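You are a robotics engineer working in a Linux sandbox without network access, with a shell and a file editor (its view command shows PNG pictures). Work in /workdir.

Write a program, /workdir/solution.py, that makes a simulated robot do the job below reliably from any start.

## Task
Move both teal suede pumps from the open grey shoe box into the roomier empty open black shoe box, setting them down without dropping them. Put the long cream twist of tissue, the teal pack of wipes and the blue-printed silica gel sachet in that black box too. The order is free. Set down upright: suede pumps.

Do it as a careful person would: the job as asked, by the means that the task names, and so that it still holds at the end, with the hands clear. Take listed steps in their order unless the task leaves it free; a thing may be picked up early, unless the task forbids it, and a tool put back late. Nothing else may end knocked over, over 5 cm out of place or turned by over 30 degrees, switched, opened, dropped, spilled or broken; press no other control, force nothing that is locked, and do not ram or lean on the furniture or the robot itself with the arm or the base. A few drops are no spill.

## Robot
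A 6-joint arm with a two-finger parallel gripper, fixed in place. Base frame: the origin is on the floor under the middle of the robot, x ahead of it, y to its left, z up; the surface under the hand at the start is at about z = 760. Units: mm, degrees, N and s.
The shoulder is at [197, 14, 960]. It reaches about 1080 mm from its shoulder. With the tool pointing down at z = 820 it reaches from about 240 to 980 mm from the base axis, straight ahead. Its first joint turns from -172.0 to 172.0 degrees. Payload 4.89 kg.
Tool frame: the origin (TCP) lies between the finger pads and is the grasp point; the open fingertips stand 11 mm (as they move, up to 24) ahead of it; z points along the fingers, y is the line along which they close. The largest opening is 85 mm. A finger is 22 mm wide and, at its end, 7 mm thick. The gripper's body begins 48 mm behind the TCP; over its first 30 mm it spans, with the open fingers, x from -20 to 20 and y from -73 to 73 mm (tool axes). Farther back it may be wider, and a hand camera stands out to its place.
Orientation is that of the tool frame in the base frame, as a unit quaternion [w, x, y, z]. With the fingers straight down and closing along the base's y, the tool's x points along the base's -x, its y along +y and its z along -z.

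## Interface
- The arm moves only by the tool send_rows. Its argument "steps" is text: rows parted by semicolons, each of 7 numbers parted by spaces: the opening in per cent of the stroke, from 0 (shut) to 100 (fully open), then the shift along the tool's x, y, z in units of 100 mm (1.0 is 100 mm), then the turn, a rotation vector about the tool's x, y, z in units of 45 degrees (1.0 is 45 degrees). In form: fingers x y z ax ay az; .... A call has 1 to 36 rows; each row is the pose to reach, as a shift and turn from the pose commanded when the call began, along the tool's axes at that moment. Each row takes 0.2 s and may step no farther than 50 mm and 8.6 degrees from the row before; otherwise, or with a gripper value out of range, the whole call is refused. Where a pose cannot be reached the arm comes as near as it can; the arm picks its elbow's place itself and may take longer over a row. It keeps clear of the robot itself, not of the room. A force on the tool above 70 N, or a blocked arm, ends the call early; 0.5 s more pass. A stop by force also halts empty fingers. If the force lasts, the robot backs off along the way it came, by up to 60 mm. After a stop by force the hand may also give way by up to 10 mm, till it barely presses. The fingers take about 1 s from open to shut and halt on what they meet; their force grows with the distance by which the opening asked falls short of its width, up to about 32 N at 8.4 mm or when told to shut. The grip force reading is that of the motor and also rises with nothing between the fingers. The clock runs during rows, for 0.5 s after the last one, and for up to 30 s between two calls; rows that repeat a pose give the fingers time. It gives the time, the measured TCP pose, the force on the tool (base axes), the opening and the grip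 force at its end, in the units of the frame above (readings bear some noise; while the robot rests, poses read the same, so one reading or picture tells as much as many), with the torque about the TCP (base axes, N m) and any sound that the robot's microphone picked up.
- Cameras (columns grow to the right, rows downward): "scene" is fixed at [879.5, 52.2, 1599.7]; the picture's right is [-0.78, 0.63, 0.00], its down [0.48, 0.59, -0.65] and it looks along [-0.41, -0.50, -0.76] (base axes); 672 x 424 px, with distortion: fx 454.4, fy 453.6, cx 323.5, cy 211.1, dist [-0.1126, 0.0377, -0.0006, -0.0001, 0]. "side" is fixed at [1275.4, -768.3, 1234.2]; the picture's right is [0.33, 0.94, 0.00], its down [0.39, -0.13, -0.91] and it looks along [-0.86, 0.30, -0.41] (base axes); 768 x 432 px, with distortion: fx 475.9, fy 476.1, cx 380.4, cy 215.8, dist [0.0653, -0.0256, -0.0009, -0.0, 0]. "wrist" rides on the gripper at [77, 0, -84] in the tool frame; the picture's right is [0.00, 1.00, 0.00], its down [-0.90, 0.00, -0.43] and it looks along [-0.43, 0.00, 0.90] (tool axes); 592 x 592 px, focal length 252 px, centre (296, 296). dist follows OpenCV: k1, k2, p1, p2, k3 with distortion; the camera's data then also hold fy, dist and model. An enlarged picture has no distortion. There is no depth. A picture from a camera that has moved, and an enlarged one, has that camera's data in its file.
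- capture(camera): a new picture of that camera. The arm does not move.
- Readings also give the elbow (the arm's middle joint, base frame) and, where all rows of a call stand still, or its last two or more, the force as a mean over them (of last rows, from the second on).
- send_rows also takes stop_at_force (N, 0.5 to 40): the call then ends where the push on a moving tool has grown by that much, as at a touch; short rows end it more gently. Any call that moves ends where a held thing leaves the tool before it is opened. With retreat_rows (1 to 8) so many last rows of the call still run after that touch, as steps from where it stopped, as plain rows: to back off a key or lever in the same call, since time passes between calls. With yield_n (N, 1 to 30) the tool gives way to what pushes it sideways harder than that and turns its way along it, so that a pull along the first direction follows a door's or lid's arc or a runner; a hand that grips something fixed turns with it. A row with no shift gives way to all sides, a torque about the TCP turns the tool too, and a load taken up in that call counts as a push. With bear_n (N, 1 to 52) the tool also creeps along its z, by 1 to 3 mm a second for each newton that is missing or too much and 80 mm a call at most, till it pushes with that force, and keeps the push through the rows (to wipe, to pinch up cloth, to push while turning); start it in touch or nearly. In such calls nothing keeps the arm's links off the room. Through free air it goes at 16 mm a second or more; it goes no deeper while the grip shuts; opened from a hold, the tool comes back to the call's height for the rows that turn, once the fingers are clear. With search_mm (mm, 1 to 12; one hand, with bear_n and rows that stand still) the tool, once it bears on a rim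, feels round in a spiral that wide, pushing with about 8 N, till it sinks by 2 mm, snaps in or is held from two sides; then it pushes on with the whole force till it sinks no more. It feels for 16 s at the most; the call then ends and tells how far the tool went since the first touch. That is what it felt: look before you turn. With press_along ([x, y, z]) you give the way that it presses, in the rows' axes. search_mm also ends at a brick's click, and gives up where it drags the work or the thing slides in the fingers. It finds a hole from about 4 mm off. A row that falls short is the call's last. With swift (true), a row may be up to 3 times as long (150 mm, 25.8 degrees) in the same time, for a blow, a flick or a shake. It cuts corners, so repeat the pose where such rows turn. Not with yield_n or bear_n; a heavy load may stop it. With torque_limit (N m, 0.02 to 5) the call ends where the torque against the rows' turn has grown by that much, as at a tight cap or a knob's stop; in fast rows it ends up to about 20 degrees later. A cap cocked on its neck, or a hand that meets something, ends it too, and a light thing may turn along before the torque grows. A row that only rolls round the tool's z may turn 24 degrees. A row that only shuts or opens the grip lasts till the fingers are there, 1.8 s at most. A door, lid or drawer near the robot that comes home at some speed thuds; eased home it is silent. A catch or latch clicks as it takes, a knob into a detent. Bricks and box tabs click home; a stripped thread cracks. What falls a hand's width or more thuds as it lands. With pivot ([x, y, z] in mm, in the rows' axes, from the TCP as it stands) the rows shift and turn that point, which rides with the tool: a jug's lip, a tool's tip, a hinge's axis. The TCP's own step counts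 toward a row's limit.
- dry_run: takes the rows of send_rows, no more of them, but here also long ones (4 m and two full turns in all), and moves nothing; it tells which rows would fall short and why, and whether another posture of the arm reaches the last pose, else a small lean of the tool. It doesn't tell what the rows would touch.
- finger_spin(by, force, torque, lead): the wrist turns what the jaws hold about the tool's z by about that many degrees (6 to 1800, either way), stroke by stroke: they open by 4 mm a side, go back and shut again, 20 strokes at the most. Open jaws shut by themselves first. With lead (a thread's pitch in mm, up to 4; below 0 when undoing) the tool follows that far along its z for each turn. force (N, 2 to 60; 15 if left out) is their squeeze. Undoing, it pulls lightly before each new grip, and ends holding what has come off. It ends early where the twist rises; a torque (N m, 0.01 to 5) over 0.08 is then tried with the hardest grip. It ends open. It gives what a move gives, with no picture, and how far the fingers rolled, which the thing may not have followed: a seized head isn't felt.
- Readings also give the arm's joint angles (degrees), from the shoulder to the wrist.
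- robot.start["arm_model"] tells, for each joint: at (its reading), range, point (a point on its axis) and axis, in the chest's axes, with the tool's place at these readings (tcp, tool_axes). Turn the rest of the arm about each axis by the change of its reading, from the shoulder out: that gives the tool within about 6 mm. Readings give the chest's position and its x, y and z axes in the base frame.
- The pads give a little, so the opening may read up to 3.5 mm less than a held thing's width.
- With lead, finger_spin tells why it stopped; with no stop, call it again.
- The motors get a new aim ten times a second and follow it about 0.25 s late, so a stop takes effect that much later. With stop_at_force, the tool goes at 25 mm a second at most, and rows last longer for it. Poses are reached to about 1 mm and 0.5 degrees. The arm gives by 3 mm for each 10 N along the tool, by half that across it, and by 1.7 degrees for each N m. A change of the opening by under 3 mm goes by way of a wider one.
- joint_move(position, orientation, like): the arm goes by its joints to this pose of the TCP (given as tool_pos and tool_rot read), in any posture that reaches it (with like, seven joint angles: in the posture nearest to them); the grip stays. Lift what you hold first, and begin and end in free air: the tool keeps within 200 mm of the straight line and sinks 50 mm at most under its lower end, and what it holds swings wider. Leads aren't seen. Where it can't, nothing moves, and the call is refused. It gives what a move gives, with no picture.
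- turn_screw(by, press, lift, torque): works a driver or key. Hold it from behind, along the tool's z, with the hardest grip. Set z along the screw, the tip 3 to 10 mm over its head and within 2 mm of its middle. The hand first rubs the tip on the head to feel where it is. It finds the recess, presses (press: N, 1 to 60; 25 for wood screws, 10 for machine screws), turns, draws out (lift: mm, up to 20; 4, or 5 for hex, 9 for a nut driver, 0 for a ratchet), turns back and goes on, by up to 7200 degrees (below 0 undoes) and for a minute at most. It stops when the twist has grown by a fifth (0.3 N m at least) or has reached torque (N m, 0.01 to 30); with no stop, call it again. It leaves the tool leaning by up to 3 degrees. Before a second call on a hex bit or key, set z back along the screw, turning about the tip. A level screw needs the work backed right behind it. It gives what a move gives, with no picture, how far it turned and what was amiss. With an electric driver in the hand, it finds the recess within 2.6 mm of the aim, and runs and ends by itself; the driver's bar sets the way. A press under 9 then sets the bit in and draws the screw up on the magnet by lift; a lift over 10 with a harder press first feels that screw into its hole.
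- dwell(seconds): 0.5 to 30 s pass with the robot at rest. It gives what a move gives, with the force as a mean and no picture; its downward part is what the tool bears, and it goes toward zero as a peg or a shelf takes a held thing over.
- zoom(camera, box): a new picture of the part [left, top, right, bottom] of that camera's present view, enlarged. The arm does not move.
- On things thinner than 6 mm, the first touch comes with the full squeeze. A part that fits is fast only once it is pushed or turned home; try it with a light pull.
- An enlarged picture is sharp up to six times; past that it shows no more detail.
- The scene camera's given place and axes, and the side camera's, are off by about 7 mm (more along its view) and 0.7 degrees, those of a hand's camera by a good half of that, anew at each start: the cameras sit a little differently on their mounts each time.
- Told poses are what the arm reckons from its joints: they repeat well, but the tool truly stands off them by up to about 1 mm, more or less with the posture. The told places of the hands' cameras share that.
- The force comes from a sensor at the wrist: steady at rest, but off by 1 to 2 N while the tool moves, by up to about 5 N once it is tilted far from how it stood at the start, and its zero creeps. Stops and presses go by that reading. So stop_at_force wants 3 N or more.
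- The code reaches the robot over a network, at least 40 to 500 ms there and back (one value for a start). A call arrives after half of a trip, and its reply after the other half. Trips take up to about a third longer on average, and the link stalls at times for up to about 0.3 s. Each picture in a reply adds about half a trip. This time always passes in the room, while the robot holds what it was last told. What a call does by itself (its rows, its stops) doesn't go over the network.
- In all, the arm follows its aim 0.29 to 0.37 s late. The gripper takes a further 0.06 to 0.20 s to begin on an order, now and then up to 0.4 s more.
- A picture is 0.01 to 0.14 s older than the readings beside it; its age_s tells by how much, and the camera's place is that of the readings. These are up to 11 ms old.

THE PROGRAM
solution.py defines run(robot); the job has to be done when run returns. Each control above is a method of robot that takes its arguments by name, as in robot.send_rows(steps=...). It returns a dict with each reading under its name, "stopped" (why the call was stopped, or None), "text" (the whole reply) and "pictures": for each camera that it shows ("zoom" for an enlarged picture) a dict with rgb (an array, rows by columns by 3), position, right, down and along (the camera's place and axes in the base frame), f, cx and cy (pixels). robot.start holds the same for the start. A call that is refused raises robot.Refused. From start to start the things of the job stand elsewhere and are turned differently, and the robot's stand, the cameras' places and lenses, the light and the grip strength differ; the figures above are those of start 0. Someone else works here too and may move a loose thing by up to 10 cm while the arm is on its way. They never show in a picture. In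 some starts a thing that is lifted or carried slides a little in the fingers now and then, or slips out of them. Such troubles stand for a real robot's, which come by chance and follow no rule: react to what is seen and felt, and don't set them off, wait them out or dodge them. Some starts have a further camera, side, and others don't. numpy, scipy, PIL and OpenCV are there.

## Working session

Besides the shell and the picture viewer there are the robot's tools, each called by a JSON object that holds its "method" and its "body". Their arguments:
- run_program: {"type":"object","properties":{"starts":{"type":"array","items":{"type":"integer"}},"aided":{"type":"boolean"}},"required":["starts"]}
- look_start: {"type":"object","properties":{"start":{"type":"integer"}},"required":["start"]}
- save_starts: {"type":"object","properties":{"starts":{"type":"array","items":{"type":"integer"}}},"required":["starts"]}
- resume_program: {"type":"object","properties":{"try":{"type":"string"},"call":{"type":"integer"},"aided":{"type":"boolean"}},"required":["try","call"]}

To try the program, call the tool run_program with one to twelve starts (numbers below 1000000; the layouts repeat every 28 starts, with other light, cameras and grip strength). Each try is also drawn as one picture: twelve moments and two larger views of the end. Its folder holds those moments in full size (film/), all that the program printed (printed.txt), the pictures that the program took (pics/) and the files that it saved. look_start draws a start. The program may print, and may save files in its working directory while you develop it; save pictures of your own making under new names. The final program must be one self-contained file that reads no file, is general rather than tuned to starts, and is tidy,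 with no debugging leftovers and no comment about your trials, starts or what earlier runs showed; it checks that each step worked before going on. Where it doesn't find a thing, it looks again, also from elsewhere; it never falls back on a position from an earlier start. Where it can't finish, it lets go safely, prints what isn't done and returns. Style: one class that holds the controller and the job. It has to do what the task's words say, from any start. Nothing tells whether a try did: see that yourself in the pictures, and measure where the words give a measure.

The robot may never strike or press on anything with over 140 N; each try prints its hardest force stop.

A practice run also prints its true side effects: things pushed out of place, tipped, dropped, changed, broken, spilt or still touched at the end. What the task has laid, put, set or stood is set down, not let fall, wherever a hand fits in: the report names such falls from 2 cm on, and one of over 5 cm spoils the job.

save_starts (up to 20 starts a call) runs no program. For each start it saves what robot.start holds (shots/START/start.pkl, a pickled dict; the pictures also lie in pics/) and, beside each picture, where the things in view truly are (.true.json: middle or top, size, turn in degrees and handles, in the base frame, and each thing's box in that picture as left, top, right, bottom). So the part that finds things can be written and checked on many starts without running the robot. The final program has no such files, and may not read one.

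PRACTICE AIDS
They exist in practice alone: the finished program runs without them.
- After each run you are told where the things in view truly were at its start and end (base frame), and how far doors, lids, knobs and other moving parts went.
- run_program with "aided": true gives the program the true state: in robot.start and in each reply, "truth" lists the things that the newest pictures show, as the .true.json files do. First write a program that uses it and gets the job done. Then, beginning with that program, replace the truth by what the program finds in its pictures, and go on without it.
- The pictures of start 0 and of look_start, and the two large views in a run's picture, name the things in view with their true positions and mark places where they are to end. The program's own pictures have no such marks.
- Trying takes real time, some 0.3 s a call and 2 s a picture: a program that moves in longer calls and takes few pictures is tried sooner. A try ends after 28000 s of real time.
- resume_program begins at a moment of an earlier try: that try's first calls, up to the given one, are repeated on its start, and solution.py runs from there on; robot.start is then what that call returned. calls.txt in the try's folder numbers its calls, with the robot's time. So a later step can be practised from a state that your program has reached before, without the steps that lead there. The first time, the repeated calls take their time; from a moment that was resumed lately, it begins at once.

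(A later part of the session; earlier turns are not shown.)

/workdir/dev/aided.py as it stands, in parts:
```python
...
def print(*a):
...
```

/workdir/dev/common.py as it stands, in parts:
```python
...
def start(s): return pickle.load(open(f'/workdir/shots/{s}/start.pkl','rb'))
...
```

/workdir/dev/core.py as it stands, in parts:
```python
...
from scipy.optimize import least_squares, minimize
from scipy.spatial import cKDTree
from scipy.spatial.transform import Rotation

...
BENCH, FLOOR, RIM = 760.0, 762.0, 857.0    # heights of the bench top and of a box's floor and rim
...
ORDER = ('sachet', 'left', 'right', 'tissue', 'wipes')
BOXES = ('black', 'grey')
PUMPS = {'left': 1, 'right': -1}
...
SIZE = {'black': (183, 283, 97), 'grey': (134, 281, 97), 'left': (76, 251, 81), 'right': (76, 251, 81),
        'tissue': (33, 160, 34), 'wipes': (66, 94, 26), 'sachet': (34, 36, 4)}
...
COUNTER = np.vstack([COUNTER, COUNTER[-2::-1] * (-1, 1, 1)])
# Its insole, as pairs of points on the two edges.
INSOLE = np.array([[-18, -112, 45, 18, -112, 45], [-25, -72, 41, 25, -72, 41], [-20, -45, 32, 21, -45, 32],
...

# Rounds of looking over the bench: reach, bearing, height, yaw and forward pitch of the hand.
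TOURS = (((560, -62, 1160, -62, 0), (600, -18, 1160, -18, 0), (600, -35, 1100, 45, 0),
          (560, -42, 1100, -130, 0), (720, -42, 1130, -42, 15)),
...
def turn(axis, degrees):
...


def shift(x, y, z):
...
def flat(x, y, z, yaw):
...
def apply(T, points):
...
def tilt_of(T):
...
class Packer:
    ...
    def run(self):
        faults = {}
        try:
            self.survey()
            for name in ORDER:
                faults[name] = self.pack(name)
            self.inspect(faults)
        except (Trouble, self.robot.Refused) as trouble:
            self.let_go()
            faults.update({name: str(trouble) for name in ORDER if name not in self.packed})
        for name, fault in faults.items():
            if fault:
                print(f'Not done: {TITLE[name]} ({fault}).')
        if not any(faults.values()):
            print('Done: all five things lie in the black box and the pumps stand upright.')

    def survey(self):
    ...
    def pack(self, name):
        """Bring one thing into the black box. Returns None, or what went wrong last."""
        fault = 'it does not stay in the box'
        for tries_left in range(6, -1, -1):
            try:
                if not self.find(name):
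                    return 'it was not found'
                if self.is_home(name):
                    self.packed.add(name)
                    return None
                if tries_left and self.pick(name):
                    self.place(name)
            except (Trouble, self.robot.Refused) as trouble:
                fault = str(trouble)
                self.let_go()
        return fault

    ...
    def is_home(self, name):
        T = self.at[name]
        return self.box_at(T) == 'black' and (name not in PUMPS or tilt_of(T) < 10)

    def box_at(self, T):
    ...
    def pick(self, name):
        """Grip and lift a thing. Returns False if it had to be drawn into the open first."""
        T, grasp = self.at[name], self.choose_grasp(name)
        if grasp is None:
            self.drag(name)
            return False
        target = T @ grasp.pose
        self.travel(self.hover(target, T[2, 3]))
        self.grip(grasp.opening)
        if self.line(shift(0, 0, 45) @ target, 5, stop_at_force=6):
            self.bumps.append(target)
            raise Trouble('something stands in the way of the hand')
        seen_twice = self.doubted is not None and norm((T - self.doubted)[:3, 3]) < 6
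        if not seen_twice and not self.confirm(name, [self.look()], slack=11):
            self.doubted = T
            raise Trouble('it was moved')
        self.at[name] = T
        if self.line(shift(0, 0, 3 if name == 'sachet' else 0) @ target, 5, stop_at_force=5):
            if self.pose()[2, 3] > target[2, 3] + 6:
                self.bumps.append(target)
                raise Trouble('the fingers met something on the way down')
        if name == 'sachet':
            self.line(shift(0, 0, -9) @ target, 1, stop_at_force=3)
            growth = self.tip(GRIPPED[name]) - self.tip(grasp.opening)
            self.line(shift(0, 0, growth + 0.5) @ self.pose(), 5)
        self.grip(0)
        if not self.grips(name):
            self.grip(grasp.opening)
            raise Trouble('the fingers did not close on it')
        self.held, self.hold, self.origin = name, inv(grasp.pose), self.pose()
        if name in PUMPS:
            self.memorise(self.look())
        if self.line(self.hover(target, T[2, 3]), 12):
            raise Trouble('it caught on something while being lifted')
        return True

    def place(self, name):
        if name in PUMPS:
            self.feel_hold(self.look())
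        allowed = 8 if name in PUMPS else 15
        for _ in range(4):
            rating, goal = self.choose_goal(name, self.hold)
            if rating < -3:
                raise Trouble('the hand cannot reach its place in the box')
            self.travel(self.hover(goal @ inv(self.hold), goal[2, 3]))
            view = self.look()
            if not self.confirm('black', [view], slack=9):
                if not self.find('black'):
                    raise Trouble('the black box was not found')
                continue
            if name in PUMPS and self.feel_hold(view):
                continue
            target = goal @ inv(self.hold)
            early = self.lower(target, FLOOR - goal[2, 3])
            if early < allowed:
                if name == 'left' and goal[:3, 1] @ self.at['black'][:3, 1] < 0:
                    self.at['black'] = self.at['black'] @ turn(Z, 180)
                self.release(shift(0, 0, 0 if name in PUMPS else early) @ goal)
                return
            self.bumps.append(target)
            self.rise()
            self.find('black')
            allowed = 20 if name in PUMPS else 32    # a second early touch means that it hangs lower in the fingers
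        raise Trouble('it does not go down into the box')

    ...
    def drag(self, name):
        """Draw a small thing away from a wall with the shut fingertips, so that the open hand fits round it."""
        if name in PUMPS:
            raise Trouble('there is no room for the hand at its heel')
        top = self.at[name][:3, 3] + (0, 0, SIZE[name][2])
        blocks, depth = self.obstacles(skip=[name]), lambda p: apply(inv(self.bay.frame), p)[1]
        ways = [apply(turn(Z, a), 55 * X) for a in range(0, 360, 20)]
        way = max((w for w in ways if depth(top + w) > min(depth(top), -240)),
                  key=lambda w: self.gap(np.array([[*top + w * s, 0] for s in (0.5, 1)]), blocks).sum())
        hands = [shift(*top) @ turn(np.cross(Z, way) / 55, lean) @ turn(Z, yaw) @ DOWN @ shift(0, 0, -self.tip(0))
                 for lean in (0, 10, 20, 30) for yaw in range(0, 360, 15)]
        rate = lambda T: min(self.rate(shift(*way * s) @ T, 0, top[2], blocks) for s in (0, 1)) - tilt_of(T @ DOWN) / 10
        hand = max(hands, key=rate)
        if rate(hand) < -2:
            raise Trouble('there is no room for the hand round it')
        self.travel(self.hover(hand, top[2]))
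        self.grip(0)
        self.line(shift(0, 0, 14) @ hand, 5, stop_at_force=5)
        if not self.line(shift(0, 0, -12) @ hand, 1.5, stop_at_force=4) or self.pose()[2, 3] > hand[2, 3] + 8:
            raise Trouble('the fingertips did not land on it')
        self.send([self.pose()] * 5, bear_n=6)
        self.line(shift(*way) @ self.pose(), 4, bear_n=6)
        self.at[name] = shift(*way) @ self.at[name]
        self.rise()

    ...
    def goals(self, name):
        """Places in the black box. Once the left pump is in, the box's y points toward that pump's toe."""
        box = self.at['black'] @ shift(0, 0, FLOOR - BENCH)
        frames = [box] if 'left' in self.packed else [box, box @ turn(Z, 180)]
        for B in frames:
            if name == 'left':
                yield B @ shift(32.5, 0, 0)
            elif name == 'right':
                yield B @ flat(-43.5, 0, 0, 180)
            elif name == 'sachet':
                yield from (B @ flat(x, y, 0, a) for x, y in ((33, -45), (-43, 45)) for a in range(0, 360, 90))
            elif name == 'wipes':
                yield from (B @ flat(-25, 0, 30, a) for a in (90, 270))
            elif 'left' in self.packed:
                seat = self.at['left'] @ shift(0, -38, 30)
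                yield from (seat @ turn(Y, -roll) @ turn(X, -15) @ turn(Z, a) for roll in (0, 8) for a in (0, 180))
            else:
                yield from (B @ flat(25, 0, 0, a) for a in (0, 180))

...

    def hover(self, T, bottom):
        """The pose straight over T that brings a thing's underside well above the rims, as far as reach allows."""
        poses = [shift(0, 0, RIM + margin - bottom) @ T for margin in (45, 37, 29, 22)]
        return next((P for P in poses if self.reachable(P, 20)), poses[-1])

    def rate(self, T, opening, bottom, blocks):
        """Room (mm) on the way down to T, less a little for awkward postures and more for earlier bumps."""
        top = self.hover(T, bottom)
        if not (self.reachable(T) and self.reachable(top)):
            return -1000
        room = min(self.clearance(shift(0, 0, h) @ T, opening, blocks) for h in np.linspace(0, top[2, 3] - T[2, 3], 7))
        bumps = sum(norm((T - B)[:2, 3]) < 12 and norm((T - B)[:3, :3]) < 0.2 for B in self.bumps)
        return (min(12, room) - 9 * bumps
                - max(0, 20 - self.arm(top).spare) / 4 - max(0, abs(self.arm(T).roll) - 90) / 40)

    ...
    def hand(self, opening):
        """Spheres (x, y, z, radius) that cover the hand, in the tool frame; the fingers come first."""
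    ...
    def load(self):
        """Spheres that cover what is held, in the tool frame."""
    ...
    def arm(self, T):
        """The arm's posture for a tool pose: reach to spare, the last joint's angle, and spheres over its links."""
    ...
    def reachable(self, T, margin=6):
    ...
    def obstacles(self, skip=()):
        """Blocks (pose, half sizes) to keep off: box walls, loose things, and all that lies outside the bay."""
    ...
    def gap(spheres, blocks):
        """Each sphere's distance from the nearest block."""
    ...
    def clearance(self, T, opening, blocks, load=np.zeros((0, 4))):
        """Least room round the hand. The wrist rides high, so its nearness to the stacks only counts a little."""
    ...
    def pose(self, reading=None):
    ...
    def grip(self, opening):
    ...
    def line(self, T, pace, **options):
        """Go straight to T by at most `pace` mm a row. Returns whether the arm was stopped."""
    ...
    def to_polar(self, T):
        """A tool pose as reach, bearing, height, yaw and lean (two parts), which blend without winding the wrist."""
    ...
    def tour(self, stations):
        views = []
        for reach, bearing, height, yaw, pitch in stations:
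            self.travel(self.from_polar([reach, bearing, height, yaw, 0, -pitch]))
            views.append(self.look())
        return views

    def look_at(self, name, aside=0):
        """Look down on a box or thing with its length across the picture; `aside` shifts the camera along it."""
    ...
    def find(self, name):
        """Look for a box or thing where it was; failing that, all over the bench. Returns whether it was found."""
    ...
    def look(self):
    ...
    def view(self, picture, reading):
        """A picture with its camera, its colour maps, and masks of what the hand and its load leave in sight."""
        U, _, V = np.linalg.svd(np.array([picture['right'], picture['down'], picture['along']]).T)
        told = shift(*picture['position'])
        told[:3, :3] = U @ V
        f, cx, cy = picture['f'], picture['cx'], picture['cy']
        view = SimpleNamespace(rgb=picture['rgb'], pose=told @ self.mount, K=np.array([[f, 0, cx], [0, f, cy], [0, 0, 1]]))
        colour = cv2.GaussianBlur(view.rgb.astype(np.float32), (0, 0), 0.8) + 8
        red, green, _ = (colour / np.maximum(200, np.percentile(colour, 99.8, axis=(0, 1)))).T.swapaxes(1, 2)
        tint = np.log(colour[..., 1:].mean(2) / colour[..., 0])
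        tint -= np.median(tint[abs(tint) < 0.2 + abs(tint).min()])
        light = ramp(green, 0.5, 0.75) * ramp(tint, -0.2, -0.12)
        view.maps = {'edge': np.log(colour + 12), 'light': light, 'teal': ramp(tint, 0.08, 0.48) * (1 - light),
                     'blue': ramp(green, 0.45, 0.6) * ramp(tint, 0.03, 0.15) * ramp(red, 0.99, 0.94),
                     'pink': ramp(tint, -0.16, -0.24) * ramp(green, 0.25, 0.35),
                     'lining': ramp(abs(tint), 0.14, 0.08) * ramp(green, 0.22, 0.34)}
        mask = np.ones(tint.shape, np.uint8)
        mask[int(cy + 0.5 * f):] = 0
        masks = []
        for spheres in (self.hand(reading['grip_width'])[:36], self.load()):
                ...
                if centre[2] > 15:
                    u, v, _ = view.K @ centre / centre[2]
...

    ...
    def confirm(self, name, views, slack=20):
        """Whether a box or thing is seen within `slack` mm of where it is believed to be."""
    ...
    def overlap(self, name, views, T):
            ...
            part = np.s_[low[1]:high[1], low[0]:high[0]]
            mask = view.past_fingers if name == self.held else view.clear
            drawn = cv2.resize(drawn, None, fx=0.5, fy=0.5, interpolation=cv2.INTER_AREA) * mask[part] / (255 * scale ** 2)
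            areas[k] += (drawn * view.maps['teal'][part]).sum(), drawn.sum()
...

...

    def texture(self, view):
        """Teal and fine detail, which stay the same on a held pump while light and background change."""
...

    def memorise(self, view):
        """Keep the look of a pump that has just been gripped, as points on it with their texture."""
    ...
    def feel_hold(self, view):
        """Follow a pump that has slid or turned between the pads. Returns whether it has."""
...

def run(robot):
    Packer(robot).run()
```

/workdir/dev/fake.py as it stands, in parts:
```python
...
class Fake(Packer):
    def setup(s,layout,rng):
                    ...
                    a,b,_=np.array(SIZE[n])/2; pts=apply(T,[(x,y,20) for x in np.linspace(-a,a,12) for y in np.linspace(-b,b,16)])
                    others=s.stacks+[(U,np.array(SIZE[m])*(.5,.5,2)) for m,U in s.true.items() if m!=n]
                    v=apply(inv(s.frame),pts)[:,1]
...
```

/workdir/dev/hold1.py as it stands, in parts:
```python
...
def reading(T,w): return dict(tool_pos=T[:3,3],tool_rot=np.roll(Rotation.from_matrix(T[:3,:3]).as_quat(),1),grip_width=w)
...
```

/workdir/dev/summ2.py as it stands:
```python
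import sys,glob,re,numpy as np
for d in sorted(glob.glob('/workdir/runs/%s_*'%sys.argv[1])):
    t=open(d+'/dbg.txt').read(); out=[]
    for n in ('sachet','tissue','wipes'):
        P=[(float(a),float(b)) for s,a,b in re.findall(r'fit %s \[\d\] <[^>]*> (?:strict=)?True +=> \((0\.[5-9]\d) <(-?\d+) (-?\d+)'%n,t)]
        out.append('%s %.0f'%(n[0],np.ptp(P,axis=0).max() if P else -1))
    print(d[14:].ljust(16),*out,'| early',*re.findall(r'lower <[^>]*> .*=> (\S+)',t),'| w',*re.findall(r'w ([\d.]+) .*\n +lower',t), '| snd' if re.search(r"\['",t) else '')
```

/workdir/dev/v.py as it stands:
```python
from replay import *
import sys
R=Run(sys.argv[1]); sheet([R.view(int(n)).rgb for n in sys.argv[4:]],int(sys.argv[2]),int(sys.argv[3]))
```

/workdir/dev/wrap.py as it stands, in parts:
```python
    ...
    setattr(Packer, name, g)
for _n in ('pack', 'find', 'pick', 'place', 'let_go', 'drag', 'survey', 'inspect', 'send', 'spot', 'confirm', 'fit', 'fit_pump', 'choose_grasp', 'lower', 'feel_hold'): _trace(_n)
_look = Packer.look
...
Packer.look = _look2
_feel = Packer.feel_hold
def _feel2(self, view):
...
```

View /workdir/dev/t.png

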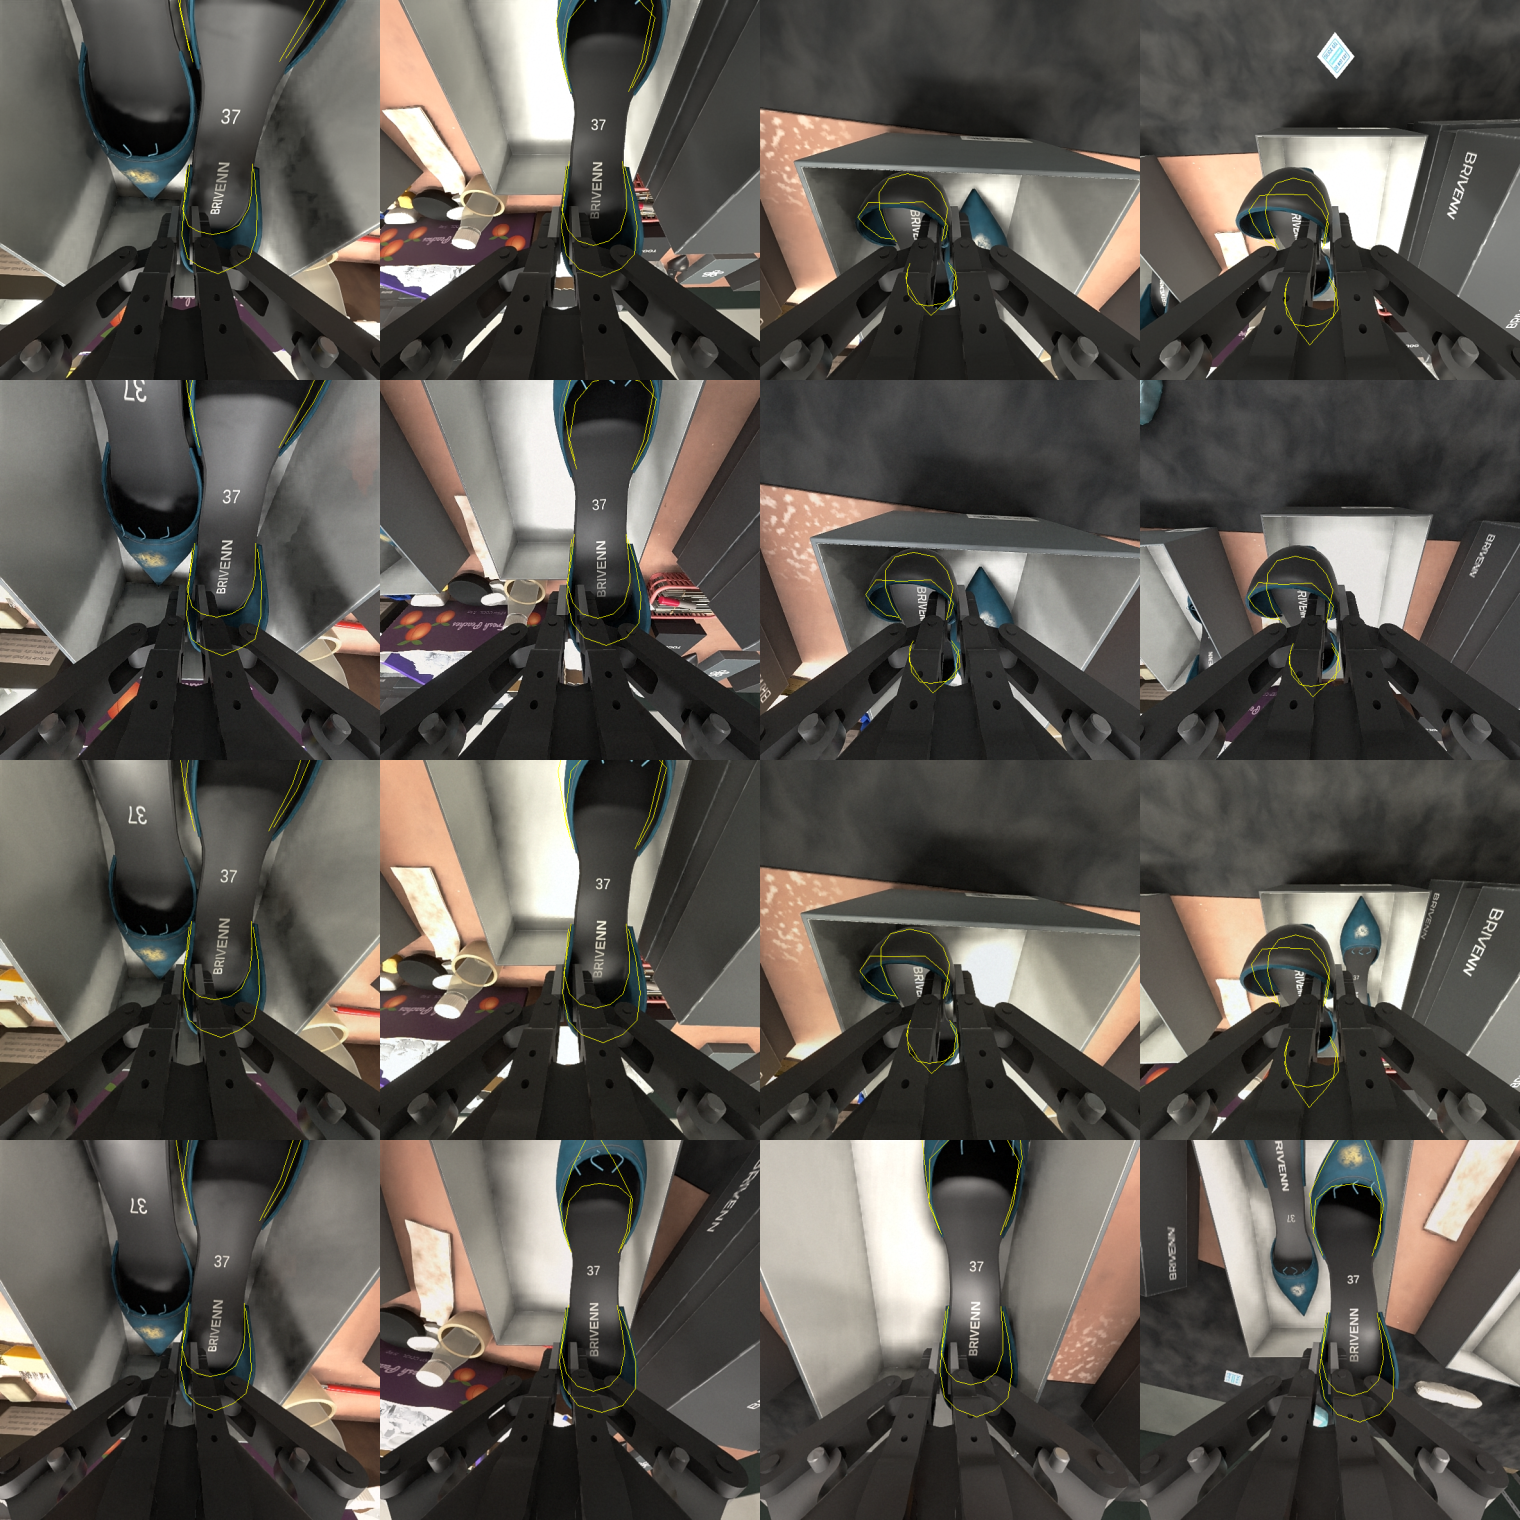

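```bash
cd /workdir/dev; python v.py 015_start81 3 500 27 28 29 30 31 32; for r in 011 012 013 014; do python summ2.py $r; done | cut -c1-120
```

```text
011_start28      s 0 t 3 w 7 | early 0.27 1.12 5.22 26.33 25.63 23.33 8.23 25.83 25.23 23.03 11.23 21.13 23.93 6.03 25.7
011_start29      s 0 t 2 w 2 | early 0.67 0.72 1.03 5.42 -0.47 | w 36.0 6.8 6.8 30.8 65.2 
011_start32      s 1 t 2 w 23 | early 0.77 0.32 4.52 | w 36.0 6.8 31.3 
012_start27010   s 0 t 5 w 4 | early 0.17 1.32 1.53 5.12 -0.77 | w 33.9 6.7 6.7 31.6 65.2 
012_start340037  s 50 t 1 w 3 | early 0.07 1.22 0.33 5.52 -0.37 | w 36.5 6.8 6.8 30.8 64.8 
012_start5432    s 0 t 3 w 1 | early 0.97 0.72 0.33 3.02 0.43 | w 35.8 6.7 6.7 31.4 65.3 
012_start56004   s 0 t 1 w 41 | early -0.03 0.72 0.63 4.62 -0.67 | w 36.0 6.7 6.7 30.7 65.2 
012_start71200   s 0 t 1 w 40 | early -0.93 -0.58 0.33 3.92 -0.87 | w 34.1 6.8 6.8 31.6 65.3 
012_start918291  s 1 t 1 w 4 | early 0.97 1.30 -1.00 5.05 0.33 | w 36.0 6.4 7.2 31.6 65.2 
013_start1045    s 1 t 3 w 3 | early -0.13 1.00 -0.07 3.65 -0.77 | w 36.0 6.6 6.6 31.5 65.1 
013_start12350   s 0 t 4 w 44 | early 0.57 1.02 0.53 4.72 -1.47 | w 36.0 6.8 6.8 31.6 65.2 
013_start150001  s 53 t 1 w 3 | early 0.17 0.82 0.83 5.32 -0.97 | w 36.0 6.8 6.4 31.2 64.8 
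013_start203     s 0 t 0 w 69 | early -0.13 -2.05 0.43 4.42 -0.37 | w 35.9 7.0 6.6 31.6 65.1 
013_start333338  s 0 t 4 w 0 | early 0.77 0.58 0.83 5.15 0.03 | w 36.1 7.2 6.8 31.5 65.4 
013_start40023   s 0 t 2 w 2 | early 1.07 1.60 0.73 4.42 0.73 | w 33.8 6.5 6.8 31.0 65.2 
013_start486     s 1 t 2 w 0 | early 0.27 1.20 0.73 4.92 -0.77 | w 36.0 6.8 6.8 31.5 65.2 
013_start500012  s 1 t 1 w 3 | early 1.07 0.82 0.83 3.92 0.13 | w 34.1 6.8 6.8 31.3 65.1 
013_start765439  s 1 t 2 w 4 | early 1.07 1.70 0.73 4.72 -0.87 | w 36.0 6.8 6.4 31.2 64.8 
013_start7776    s 0 t 2 w 1 | early 0.67 0.52 0.53 5.32 -0.17 | w 34.0 6.8 6.8 30.8 65.2 
013_start88885   s 0 t 2 w 2 | early -0.93 0.02 0.83 4.12 -0.57 | w 36.1 6.7 6.7 31.1 65.2 
013_start999981  s 1 t 5 w 2 | early 0.57 0.42 1.23 4.12 -0.47 | w 33.9 6.7 6.7 31.3 65.2 
014_start31      s 1 t 0 w 3 | early 1.07 -1.65 1.33 3.75 -0.07 | w 36.1 6.9 6.9 31.5 65.1 
014_start36      s 1 t 1 w 2 | early 0.47 1.12 1.43 5.22 -0.87 | w 36.0 6.9 6.3 31.4 65.3 
014_start39      s 0 t 1 w 74 | early 0.27 0.80 -0.17 4.42 -0.17 | w 34.0 6.8 6.8 31.2 65.2 
014_start43      s 1 t 2 w 1 | early 0.37 0.52 1.23 4.72 -0.07 | w 36.0 6.8 6.5 31.7 64.8 
014_start44      s 1 t 2 w 5 | early -0.13 0.22 0.53 4.82 -0.77 | w 34.0 6.8 6.5 31.7 65.5 
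014_start45      s 1 t 3 w 55 | early 0.07 1.12 0.43 3.62 -0.77 | w 34.1 6.8 6.5 31.2 65.5 
014_start47      s 2 t 5 w 3 | early 71.17 69.77 70.37 70.37 0.17 71.17 70.17 70.27 70.47 0.27 70.47 70.97 70.67 70.37 0
014_start49      s 1 t 1 w 2 | early 0.37 1.12 0.33 4.72 -0.47 | w 34.1 6.8 6.8 31.2 65.3 
014_start50      s 0 t 1 w 2 | early 0.47 1.72 -0.17 4.72 -1.47 | w 34.0 7.2 6.4 31.2 64.8 
014_start53      s 1 t 3 w 57 | early 49.07 50.27 -0.03 1.60 0.13 5.22 -1.17 | w 33.9 33.9 33.9 6.6 6.6 31.6 64.7 
014_start55      s 0 t 2 w 1 | early -0.43 1.12 1.23 5.22 -0.27 | w 34.0 6.8 6.8 31.6 65.3 
014_start57      s 1 t 2 w 91 | early 0.77 0.02 0.63 4.02 -0.67 | w 36.1 6.7 6.7 30.8 65.2 
```

View /workdir/dev/t.png

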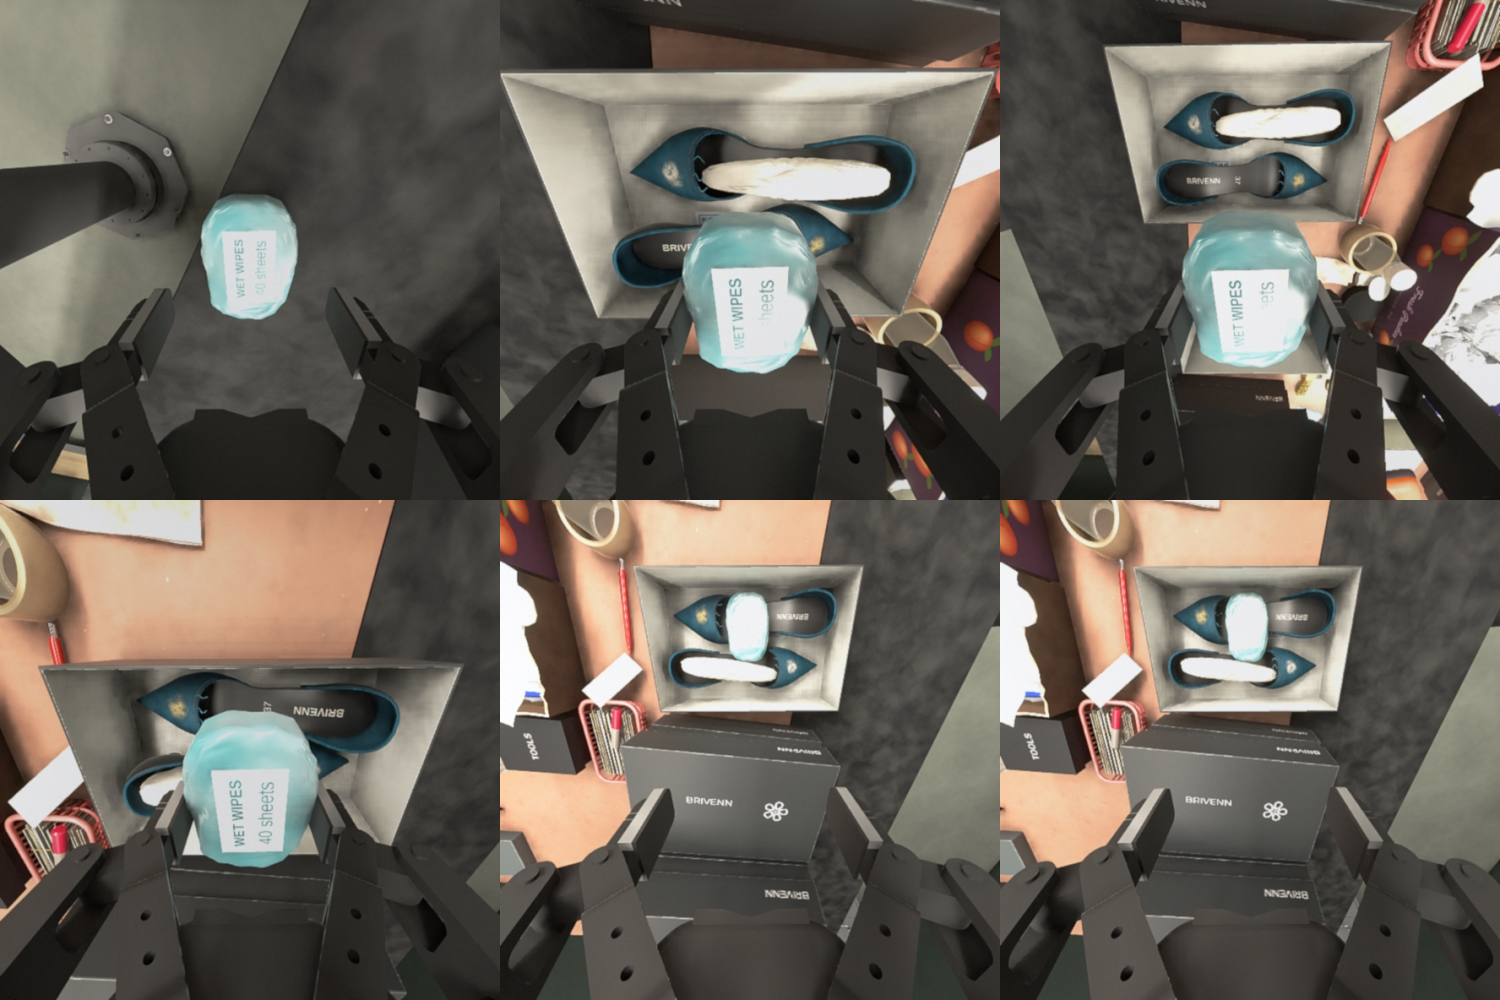

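```bash
cd /workdir/runs; for d in 014_* 015_*; do echo -n "${d#*start}: "; grep "^HOLD" $d/dbg.txt | awk '{printf "%s %s %s %s | ", substr($2,1,1),$4,$6,$7}'; grep -m1 "choose_grasp left" $d/dbg.txt | sed 's/.*G<//;s/>.*//' ; done; ls 015_start81; head -c 1500 015_start81/calls.txt
```

```text
31: l 0.67 z+4.8 p-6.6 | l 0.64 z+0.4 p-0.9 | r 0.72 z-1.2 p+0.1 | r 0.73 z+7.3 p-6.8 | -26 -83 70 y90 t10
36: l 0.76 z+2.6 p-1.6 | l 0.70 z+4.1 p-2.2 | r 0.71 z-1.7 p+0.4 | r 0.67 z-1.2 p+0.5 | -26 -82 70 y90 t15
39: l 0.65 z+3.1 p-3.0 | l 0.66 z+3.3 p-2.5 | r 0.67 z-0.7 p-2.8 | r 0.65 z+0.3 p-4.4 | -26 -83 70 y90 t10
43: l 0.74 z+0.8 p-0.8 | l 0.71 z+2.3 p-1.2 | r 0.71 z-1.9 p+0.3 | r 0.69 z-1.1 p+0.5 | -26 -82 70 y90 t15
44: l 0.71 z+3.0 p-1.6 | l 0.67 z+5.0 p-2.1 | r 0.67 z-2.1 p-0.4 | r 0.70 z-1.2 p+0.0 | -26 -82 70 y90 t15
45: l 0.69 z+3.4 p-1.8 | l 0.68 z+3.5 p-1.2 | r 0.90 z-0.6 p-1.0 | r 0.77 z-0.3 p-0.5 | -26 -82 70 y90 t15
47: l 0.75 z+2.7 p-1.7 | l 0.68 z+3.9 p-1.7 | r 0.72 z-2.0 p+0.1 | r 0.70 z-1.0 p-0.2 | -26 -83 70 y90 t10
49: l 0.74 z+2.0 p-2.2 | l 0.71 z+4.5 p-4.1 | r 0.69 z-2.4 p+0.3 | r 0.65 z-1.9 p+0.6 | -26 -82 70 y90 t15
50: l 0.69 z+3.7 p-2.5 | l 0.69 z+4.4 p-2.8 | r 0.71 z-1.0 p+0.4 | r 0.67 z+2.0 p-0.5 | -26 -82 70 y90 t15
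53: l 0.74 z+2.3 p-1.1 | l 0.74 z+3.1 p-0.8 | r 0.70 z-1.9 p+0.4 | r 0.69 z-2.5 p+0.6 | -26 -83 70 y90 t10
55: l 0.74 z+1.3 p-0.1 | l 0.72 z+2.7 p-0.2 | r 0.72 z-1.2 p+0.0 | r 0.75 z-1.0 p+0.5 | -26 -82 70 y90 t15
57: l 0.74 z+3.3 p-2.2 | l 0.58 z+5.5 p-3.6 | r 0.80 z-0.1 p-0.2 | r 0.59 z-1.9 p+0.2 | -26 -82 70 y90 t15
2000: l 0.73 z+3.5 p-2.8 | l 0.68 z+3.8 p-2.7 | r 0.71 z-0.2 p-0.1 | r 0.70 z-0.1 p-0.1 | -26 -80 71 y90 t25
3001: l 0.69 z+4.8 p-1.9 | l 0.62 z+6.9 p-2.0 | r 0.76 z-1.2 p-0.0 | r 0.72 z-1.1 p-0.0 | -26 -82 70 y90 t15
4002: l 0.74 z+1.8 p-1.0 | l 0.66 z+1.6 p-0.8 | r 0.73 z-1.1 p-0.0 | r 0.72 z+7.4 p-8.9 | -26 -80 71 y90 t25
5003: l 0.75 z+1.7 p-0.9 | l 0.71 z+3.9 p-1.3 | r 0.64 z-2.2 p+0.2 | r 0.63 z+12.3 p-11.4 | r 0.58 z-0.0 p-0.6 | -26 -83 70 y90 t10
65: l 0.71 z+3.7 p-2.2 | l 0.64 z+4.3 p-3.3 | r 0.89 z-0.3 p-1.0 | r 0.83 z-0.8 p-0.7 | -26 -83 70 y90 t10
67: l 0.74 z+2.1 p-1.8 | l 0.71 z+3.9 p-1.7 | r 0.71 z-0.4 p+0.1 | r 0.68 z+4.8 p-3.7 | -26 -83 70 y90 t10
75: l 0.61 z+4.4 p-2.0 | l 0.52 z+7.4 p-1.7 | r 0.73 z-2.2 p+0.1 | r 0.68 z-0.8 p+0.1 | -26 -83 70 y90 t10
81: l 0.63 z+4.5 p-3.9 | l 0.60 z+4.2 p-4.2 | r 0.69 z-1.8 p-1.0 | r 0.67 z-0.6 p-0.6 | -26 -83 70 y90 t10
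calls.txt
dbg.txt
film
film.png
mount.npy
pics
printed.txt
solution.py
1 4.5 s send_rows
2 4.9 s capture
3 8.8 s send_rows
4 9.2 s capture
5 12.5 s send_rows
6 12.9 s capture
7 19.2 s send_rows
8 19.6 s capture
9 24.1 s send_rows
10 24.5 s capture
11 45.5 s send_rows
12 45.8 s capture
13 48.9 s send_rows
14 50.6 s send_rows
15 55.6 s send_rows
16 56.0 s capture
17 59.1 s send_rows
18 62.1 s send_rows
19 63.3 s send_rows
20 65.2 s send_rows
21 68.7 s send_rows
22 74.8 s send_rows
23 75.2 s capture
24 81.6 s send_rows
25 85.3 s send_rows
26 87.0 s send_rows
27 90.5 s send_rows
28 93.0 s send_rows
29 93.4 s capture
30 98.4 s send_rows
31 98.8 s capture
32 105.0 s send_rows
33 107.1 s send_rows
34 112.1 s send_rows
35 112.5 s capture
36 115.8 s send_rows
37 117.5 s send_rows
38 117.9 s capture
39 121.7 s send_rows
40 122.0 s capture
41 127.4 s send_rows
42 127.8 s capture
43 135.4 s send_rows
44 139.0 s send_rows
45 140.5 s send_rows
46 143.1 s send_rows
47 147.5 s send_rows
48 147.8 s capture
49 153.2 s send_rows
50 153.5 s capture
51 160.1 s send_rows
52 162.2 s send_rows
53 167.2 s send_rows
54 167.6 s capture
55 171.1 s send_rows
56 173.0 s send_rows
57 173.6 s capture
58 177.3 s send_rows
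59 177.7 s capture
60 182.7 s send_rows
61 183.1 s capture
62 189.7 s send_rows
63 193.4 s send_rows
64 195.1 s send_rows
65 198.0 s send_rows
66 201.9 s send_rows
67 202.2 s capture
68 207.3 s send_rows
69 207.7 s capture
70 210.9 s send_rows
71 212.8 s send_rows
72 217.8 s send_rows
73 218.3 s capture
74 221.5 s send_rows
75 223.3 s send_rows
76 226.8 s send
```

```bash
cd /workdir/dev; cp core.py core_v2.py; python - <<'EOF'
import re
s=open('core.py').read()
a=s.index("    def texture(self, view):"); b=s.index("\ndef run(robot):")
s=s[:a].rstrip()+"\n\n"+s[b:]
a=s.index("# Its insole"); b=s.index("\n# Rounds of looking")
s=s[:a]+s[b:]
s=s.replace("from scipy.spatial import cKDTree\n","")
s=s.replace("""        if name in PUMPS:
            self.memorise(self.look())
        if self.line(self.hover(target, T[2, 3]), 12):""","""        if self.line(self.hover(target, T[2, 3]), 12):""")
s=s.replace("""        if name in PUMPS:
            self.feel_hold(self.look())
        allowed""","""        allowed""")
s=s.replace("""            view = self.look()
            if not self.confirm('black', [view], slack=9):""","""            if not self.confirm('black', [self.look()], slack=9):""")
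s=s.replace("""            if name in PUMPS and self.feel_hold(view):
                continue
""","")
s=s.replace("B @ flat(-25, 0, 30, a)","B @ flat(-29, 0, 30, a)")
s=s.replace("""            mask = view.past_fingers if name == self.held else view.clear
""","").replace("* mask[part] / (255","* view.clear[part] / (255")
old=s[s.index("        mask = np.ones(tint.shape, np.uint8)"):s.index("        return view\n\n    def calibrate")]
new='''        view.clear = np.ones(tint.shape, np.uint8)
        view.clear[int(cy + 0.5 * f):] = 0
        spheres = np.vstack([self.hand(reading['grip_width'])[:36], self.load()])
        for centre, radius in zip(apply(inv(view.pose) @ self.pose(reading), spheres[:, :3]), spheres[:, 3]):
            if centre[2] > 15:
                u, v, _ = view.K @ centre / centre[2]
                cv2.circle(view.clear, (int(u), int(v)), int((radius + 5) * f / centre[2]), 0, -1)
'''
s=s.replace(old,new).replace("and masks of what the hand","and a mask of what the hand")
old=s[s.index("    def hover(self, T, bottom):"):s.index("    def rate(self")]
new='''    def hover(self, T, bottom):
        """The pose straight over T that brings a thing's underside well above the rims, as far as reach allows.
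        A pump is carried higher, since its toe may sag."""
        poses = [shift(0, 0, RIM + margin - bottom) @ T for margin in range(101 if self.held in PUMPS else 45, 20, -8)]
        return next((P for P in poses if self.reachable(P, 20)), poses[-1])

'''
s=s.replace(old,new)
open('core.py','w').write(s)
w=open('wrap.py').read()
w=w[:w.index("_feel = Packer.feel_hold")].replace(", 'feel_hold'","")
open('wrap.py','w').write(w)
EOF
diff core_v2.py core.py | grep '^>' ; cat > drag1.py <<'EOF'
from fake import *
for layout,seed in ((2,1),(11,3),(15,3),(22,1),(24,3),(26,1),(3,5),(13,4),(18,5),(12,1),(7,3)):
    P=Fake(SimpleNamespace(start=common.start(layout),Refused=Refused)); P.setup(layout,np.random.default_rng([seed,layout]))
    q=P.true['sachet'][:3,3].copy(); sp=np.array([[*q[:2],780,0]])
    box=[(P.true[m],np.array(SIZE[m])*(.5,.5,2)) for m in BOXES]
    f=io.StringIO()
    with contextlib.redirect_stdout(f): P.run()
    print(layout,seed,'sachet',q,'bay',apply(inv(P.frame),q),np.array(P.ends),'stack %.0f box %.0f'%(P.gap(sp,P.stacks)[0],P.gap(sp,box)[0]),P.worst,*dict.fromkeys(P.notes),f.getvalue()[:70].strip())
g=[]
for layout in range(28):
    P=Fake(SimpleNamespace(start=common.start(layout),Refused=Refused)); P.setup(layout,None)
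    box=[(P.true[m],np.array(SIZE[m])*(.5,.5,2)) for m in BOXES]
    r=[]
    for n in ('sachet','tissue','wipes'):
        a,b,_=np.array(SIZE[n])/2; pts=apply(P.true[n],[(x,y,20) for x in np.linspace(-a,a,12) for y in np.linspace(-b,b,16)]); pts=np.c_[pts,0*pts[:,0]]
        r+=[P.gap(pts,P.stacks).min(),P.gap(pts,box).min()]
    g.append(r)
print(np.sort(g,axis=0)[:6].T)
EOF
python drag1.py
```

```text
>             if not self.confirm('black', [self.look()], slack=9):
>                 yield from (B @ flat(-29, 0, 30, a) for a in (90, 270))
>         """The pose straight over T that brings a thing's underside well above the rims, as far as reach allows.
>         A pump is carried higher, since its toe may sag."""
>         poses = [shift(0, 0, RIM + margin - bottom) @ T for margin in range(101 if self.held in PUMPS else 45, 20, -8)]
>         """A picture with its camera, its colour maps, and a mask of what the hand and its load leave in sight."""
>         view.clear = np.ones(tint.shape, np.uint8)
>         view.clear[int(cy + 0.5 * f):] = 0
>         spheres = np.vstack([self.hand(reading['grip_width'])[:36], self.load()])
>         for centre, radius in zip(apply(inv(view.pose) @ self.pose(reading), spheres[:, :3]), spheres[:, 3]):
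>             if centre[2] > 15:
>                 u, v, _ = view.K @ centre / centre[2]
>                 cv2.circle(view.clear, (int(u), int(v)), int((radius + 5) * f / centre[2]), 0, -1)
>             drawn = cv2.resize(drawn, None, fx=0.5, fy=0.5, interpolation=cv2.INTER_AREA) * view.clear[part] / (255 * scale ** 2)
2 1 sachet [ 473. -239.  760.] bay [-166. -238.    0.] [-308.  355.] stack 246 box 181 [67. 59.] drag sachet LETGO sachet there is no room for the hand round it l-1t15 r-1t0 Not done: silica gel sachet (there is no room for the hand round it).
11 3 sachet [ 369. -386.  760.] bay [  12. -158.    0.] [-358.  305.] stack 309 box 123 [67. 55.] drag sachet LETGO sachet there is no room for the hand round it l-1t10 r-1f0 Not done: silica gel sachet (there is no room for the hand round it).
15 3 sachet [ 588. -242.  760.] bay [-245. -155.    0.] [-359.  304.] stack 164 box 121 [24. 51.] drag sachet LETGO sachet there is no room for the hand round it l-1t15 r-1f0 Not done: silica gel sachet (there is no room for the hand round it).
22 1 sachet [849. -97. 760.] bay [-532.  -73.    0.] [-408.  254.] stack 36 box 142 [23. 41.] drag sachet LETGO sachet there is no free way for the arm l-1t15 r-1f0 Not done: silica gel sachet (there is no free way for the arm).
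24 3 sachet [ 634. -305.  760.] bay [-233.  -78.    0.] [-309.  353.] stack 86 box 64 [56. 58.] LETGO sachet there is no free way for the arm l-1t15 r-1t0 Not done: silica gel sachet (there is no free way for the arm).
26 1 sachet [ 428. -317.  760.] bay [ -78. -265.    0.] [-358.  305.] stack 361 box 243 [23. 45.] drag sachet LETGO sachet there is no room for the hand round it l-1t25 r-1f0 Not done: silica gel sachet (there is no room for the hand round it).
3 5 sachet [ 541. -218.  760.] bay [-229. -155.    0.] [-409.  254.] stack 215 box 34 [63. 44.] drag sachet LETGO sachet there is no room for the hand round it l-1t0 r-1f0 Not done: silica gel sachet (there is no room for the hand round it).
13 4 sachet [ 559. -174.  760.] bay [-272. -224.    0.] [-408.  254.] stack 231 box 172 [42. 41.] drag sachet LETGO sachet there is no room for the hand round it l-1t15 r-1f0 Not done: silica gel sachet (there is no room for the hand round it).
18 5 sachet [ 393. -295.  760.] bay [ -69. -256.    0.] [-308.  355.] stack 323 box 125 [47. 59.] drag sachet LETGO sachet there is no room for the hand round it l-1t15 r-1t0 Not done: silica gel sachet (there is no room for the hand round it).
12 1 sachet [792. -40. 760.] bay [-532. -203.    0.] [-359.  304.] stack 166 box 298 [31. 42.] l-1t30 r-1f0 LETGO wipes the hand cannot reach its place in the box Not done: pack of wipes (the hand cannot reach its place in the box).
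7 3 sachet [ 561. -418.  760.] bay [-101.  -50.    0.] [-359.  304.] stack 257 box 51 [ 5. 50.] l-1t15 r-1f0 Done: all five things lie in the black box and the pumps stand upright
[[ 48.  65.  73.  76.  81.  87.]
 [ 25.  42.  65.  73.  85.  85.]
 [ 52.  77.  86.  99. 104. 116.]
 [ 34.  39.  59.  61.  71.  89.]
 [ 66.  93. 138. 140. 148. 159.]
 [ 16.  23.  38.  42.  47.  52.]]
```

```bash
cd /workdir/dev; cat > drag2.py <<'EOF'
from fake import *
class F2(Fake):
    def drag(s,n):
        sp=np.array([[*s.at[n][:2,3],770,0]])
        print('   drag from',s.at[n][:2,3],{m:round(s.gap(sp,[(s.at[m],np.array(SIZE[m])*(.5,.5,2))])[0]) for m in('tissue','wipes','black','grey')}); super().drag(n); print('   to',s.at[n][:2,3])
for layout,seed in ((2,1),(11,3),(15,3),(22,1),(24,3),(26,1),(3,5),(13,4),(18,5)):
    P=F2(SimpleNamespace(start=common.start(layout),Refused=Refused)); P.setup(layout,np.random.default_rng([seed,layout]))
    print(layout,seed); P.survey()
    for k in range(2):
        try: print('  ',P.pick('sachet')); 
        except Trouble as e: print('  ',e); break
EOF
python drag2.py
```

```text
2 1
   drag from [ 473. -239.] {'tissue': 175, 'wipes': -2, 'black': 181, 'grey': 348}
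   there is no room for the hand round it
11 3
   drag from [ 369. -386.] {'tissue': 2, 'wipes': 305, 'black': 123, 'grey': 158}
   there is no room for the hand round it
15 3
   drag from [ 588. -242.] {'tissue': 395, 'wipes': -11, 'black': 121, 'grey': 322}
   there is no room for the hand round it
22 1
   drag from [849. -97.] {'tissue': 702, 'wipes': 322, 'black': 142, 'grey': 526}
   there is no free way for the arm
24 3
   there is no free way for the arm
26 1
   drag from [ 428. -317.] {'tissue': 194, 'wipes': 5, 'black': 243, 'grey': 288}
   there is no room for the hand round it
3 5
   drag from [ 541. -218.] {'tissue': 98, 'wipes': 14, 'black': 34, 'grey': 266}
   there is no room for the hand round it
13 4
   drag from [ 559. -174.] {'tissue': 352, 'wipes': 2, 'black': 172, 'grey': 343}
   there is no room for the hand round it
18 5
   drag from [ 393. -295.] {'tissue': 263, 'wipes': -11, 'black': 125, 'grey': 299}
   there is no room for the hand round it
```

```bash
cd /workdir/dev; cat > drag2.py <<'EOF'
from fake import *
class F2(Fake):
    def travel(s,T):
        try: super().travel(T)
        except Trouble:
            b=s.obstacles(); here=s.pose()
            print('  from',s.to_polar(here),'to',s.to_polar(T),'open',s.opening,s.reading['grip_width'],'room here %.0f there %.0f / %.0f'%(s.clearance(here,85,b),s.clearance(T,85,b),s.clearance(T,48,b)),s.arm(T).spare,s.arm(T).roll); raise
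for layout,seed in ((22,1),(24,3)):
    P=F2(SimpleNamespace(start=common.start(layout),Refused=Refused)); P.setup(layout,np.random.default_rng([seed,layout]))
    print(layout,seed); P.survey(); P.find('sachet')
    for k in range(2):
        try: print('  ',P.pick('sachet')); 
        except Trouble as e: print('  ',e); break
EOF
python drag2.py
```

```text
22 1
  from [ 770.   -1. 1043.   89.   -5.    1.] to [788.  -7. 925. -15.  -8. -18.] open 85.0 85.0 room here 23 there -3 / 2 183.17795886451324 -0.1420816810939564
   there is no free way for the arm
24 3
  from [ 705.  -33. 1046.  -75.    0.    0.] to [650. -28. 926. -75.   0.   0.] open 85.0 85.0 room here 36 there -3 / 4 241.7267887750886 35.19570453813652
   there is no free way for the arm
```

```bash
cd /workdir/dev; python - <<'EOF'
s=open('core.py').read()
def rep(a,b):
    global s
    assert s.count(a)==1,(s.count(a),a); s=s.replace(a,b)
rep("""        self.travel(self.hover(target, T[2, 3]))
        self.grip(grasp.opening)
""","""        self.grip(grasp.opening)
        self.travel(self.hover(target, T[2, 3]))
""")
rep("""        self.travel(self.hover(hand, top[2]))
        self.grip(0)
""","""        self.grip(0)
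        self.travel(self.hover(hand, top[2]))
""")
rep("""            for name in ORDER:
                faults[name] = self.pack(name)
""","""            for name in 2 * ORDER:    # the second round takes up what something else was in the way of
                if name not in self.packed:
                    faults[name] = self.pack(name)
""")
rep("""                if self.is_home(name):
                    self.packed.add(name)
                    return None
""","""                if self.is_home(name):
                    if name == 'left' and self.at[name][:3, 1] @ self.at['black'][:3, 1] < 0:
                        self.at['black'] = self.at['black'] @ turn(Z, 180)
                    self.packed.add(name)
                    return None
""")
rep("""                if name == 'left' and goal[:3, 1] @ self.at['black'][:3, 1] < 0:
                    self.at['black'] = self.at['black'] @ turn(Z, 180)
""","")
rep("""        T = self.at[name]
        return self.box_at(T) == 'black' and (name not in PUMPS or tilt_of(T) < 10)
""","""        \"\"\"In the black box; a pump must stand upright, and the first must leave room for the second.\"\"\"
        T = self.at[name]
        if name == 'left' and 'right' not in self.packed and all(
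                apply(inv(goal) @ T, [(0, -100, 0), (0, 50, 0)])[:, 0].min() < -14 or goal[:3, 1] @ T[:3, 1] < 0
                for goal in self.goals(name)):
            return False
        return self.box_at(T) == 'black' and (name not in PUMPS or tilt_of(T) < 10)
""")
rep("""            elif name == 'sachet':
""","""            elif name == 'sachet' and self.packed:
                yield from (B @ flat(-29, 0, 52 if 'wipes' in self.packed else 30, a) for a in range(0, 360, 90))
            elif name == 'sachet':
""")
rep("""            drawn = cv2.resize(drawn, None, fx=0.5, fy=0.5, interpolation=cv2.INTER_AREA) * view.clear[part] / (255 * scale ** 2)
""","""            drawn = cv2.resize(drawn, None, fx=0.5, fy=0.5, interpolation=cv2.INTER_AREA) / (255 * scale ** 2)
            drawn *= view.clear[part]
""")
open('core.py','w').write(s)
EOF
sed -i 's/if m!=n\]/if m!=n]/; s/others=s.stacks+\[(U,np.array(SIZE\[m\])\*(.5,.5,2))/others=s.stacks+[(U,np.array(SIZE[m])*(.5,.5,20))/' fake.py
(python fake.py "[None]" > f0.txt &  python fake.py "[0,1]" > f1.txt & python fake.py "[2,3]" > f2.txt & python fake.py "[4,5]" > f3.txt; wait); cut -c1-110 f0.txt; cat f1.txt f2.txt f3.txt; nproc
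```

```text
0 None [24. 50.] tissue right | l-1t15 r-1f0 
1 None [39. 58.] right left | l-1t15 r-1t0 
2 None [67. 59.] right left | l-1t15 r-1t0 
3 None [24. 44.] tissue right | l-1t10 r-1f0 
4 None [23. 51.] tissue right | l-1t15 r-1f0 drag wipes 
5 None [23. 41.] tissue right | drag sachet l-1t15 r-1f0 
6 None [23. 55.] tissue left | l-1t10 r-1f0 
7 None [24. 50.] tissue right | l-1t15 r-1f0 
8 None [23. 41.] tissue right | l-1t15 r-1f0 
9 None [29. 63.] tissue left | l-1t10 r-1t0 
10 None [24. 44.] tissue right | l-1t10 r-1f0 
11 None [23. 55.] tissue left | l-1t10 r-1f0 
12 None [23. 45.] tissue left | l-1t25 r-1f0 
13 None [23. 41.] tissue right | l-1t15 r-1f0 
14 None [56. 51.] sachet right | l-1t15 r-1f0 
15 None [24. 51.] tissue right | l-1t15 r-1f0 
16 None [26. 50.] wipes right | l-1t15 r-1f0 
17 None [63. 50.] left right | l-1t15 r-1t0 
18 None [33. 59.] right left | l-1t15 r-1t0 
19 None [32. 63.] tissue left | l-1t10 r-1f0 
20 None [24. 50.] tissue right | l-1t15 r-1f0 
21 None [23. 41.] tissue right | l-1t15 r-1f0 
22 None [23. 41.] tissue right | l-1t15 r-1f0 
23 None [24. 58.] tissue left | drag sachet l-1t15 r-1f0 
24 None [24. 58.] tissue left | l-1t15 r-1f0 drag wipes 
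25 None [44. 55.] tissue left | l-1t10 r-1f0 
26 None [23. 45.] tissue left | l-1t25 r-1f0 
27 None [76. 50.] left right | l-1t15 r-1f0 
12 1 [31. 42.] tissue left | l-1t30 r-1f0 LETGO wipes the hand cannot reach its place in the box Not done: pack of wipes (the hand cannot reach its place in the box). 
7 3 [ 7. 50.] tissue right | l-1t15 r-1f0 
2
```

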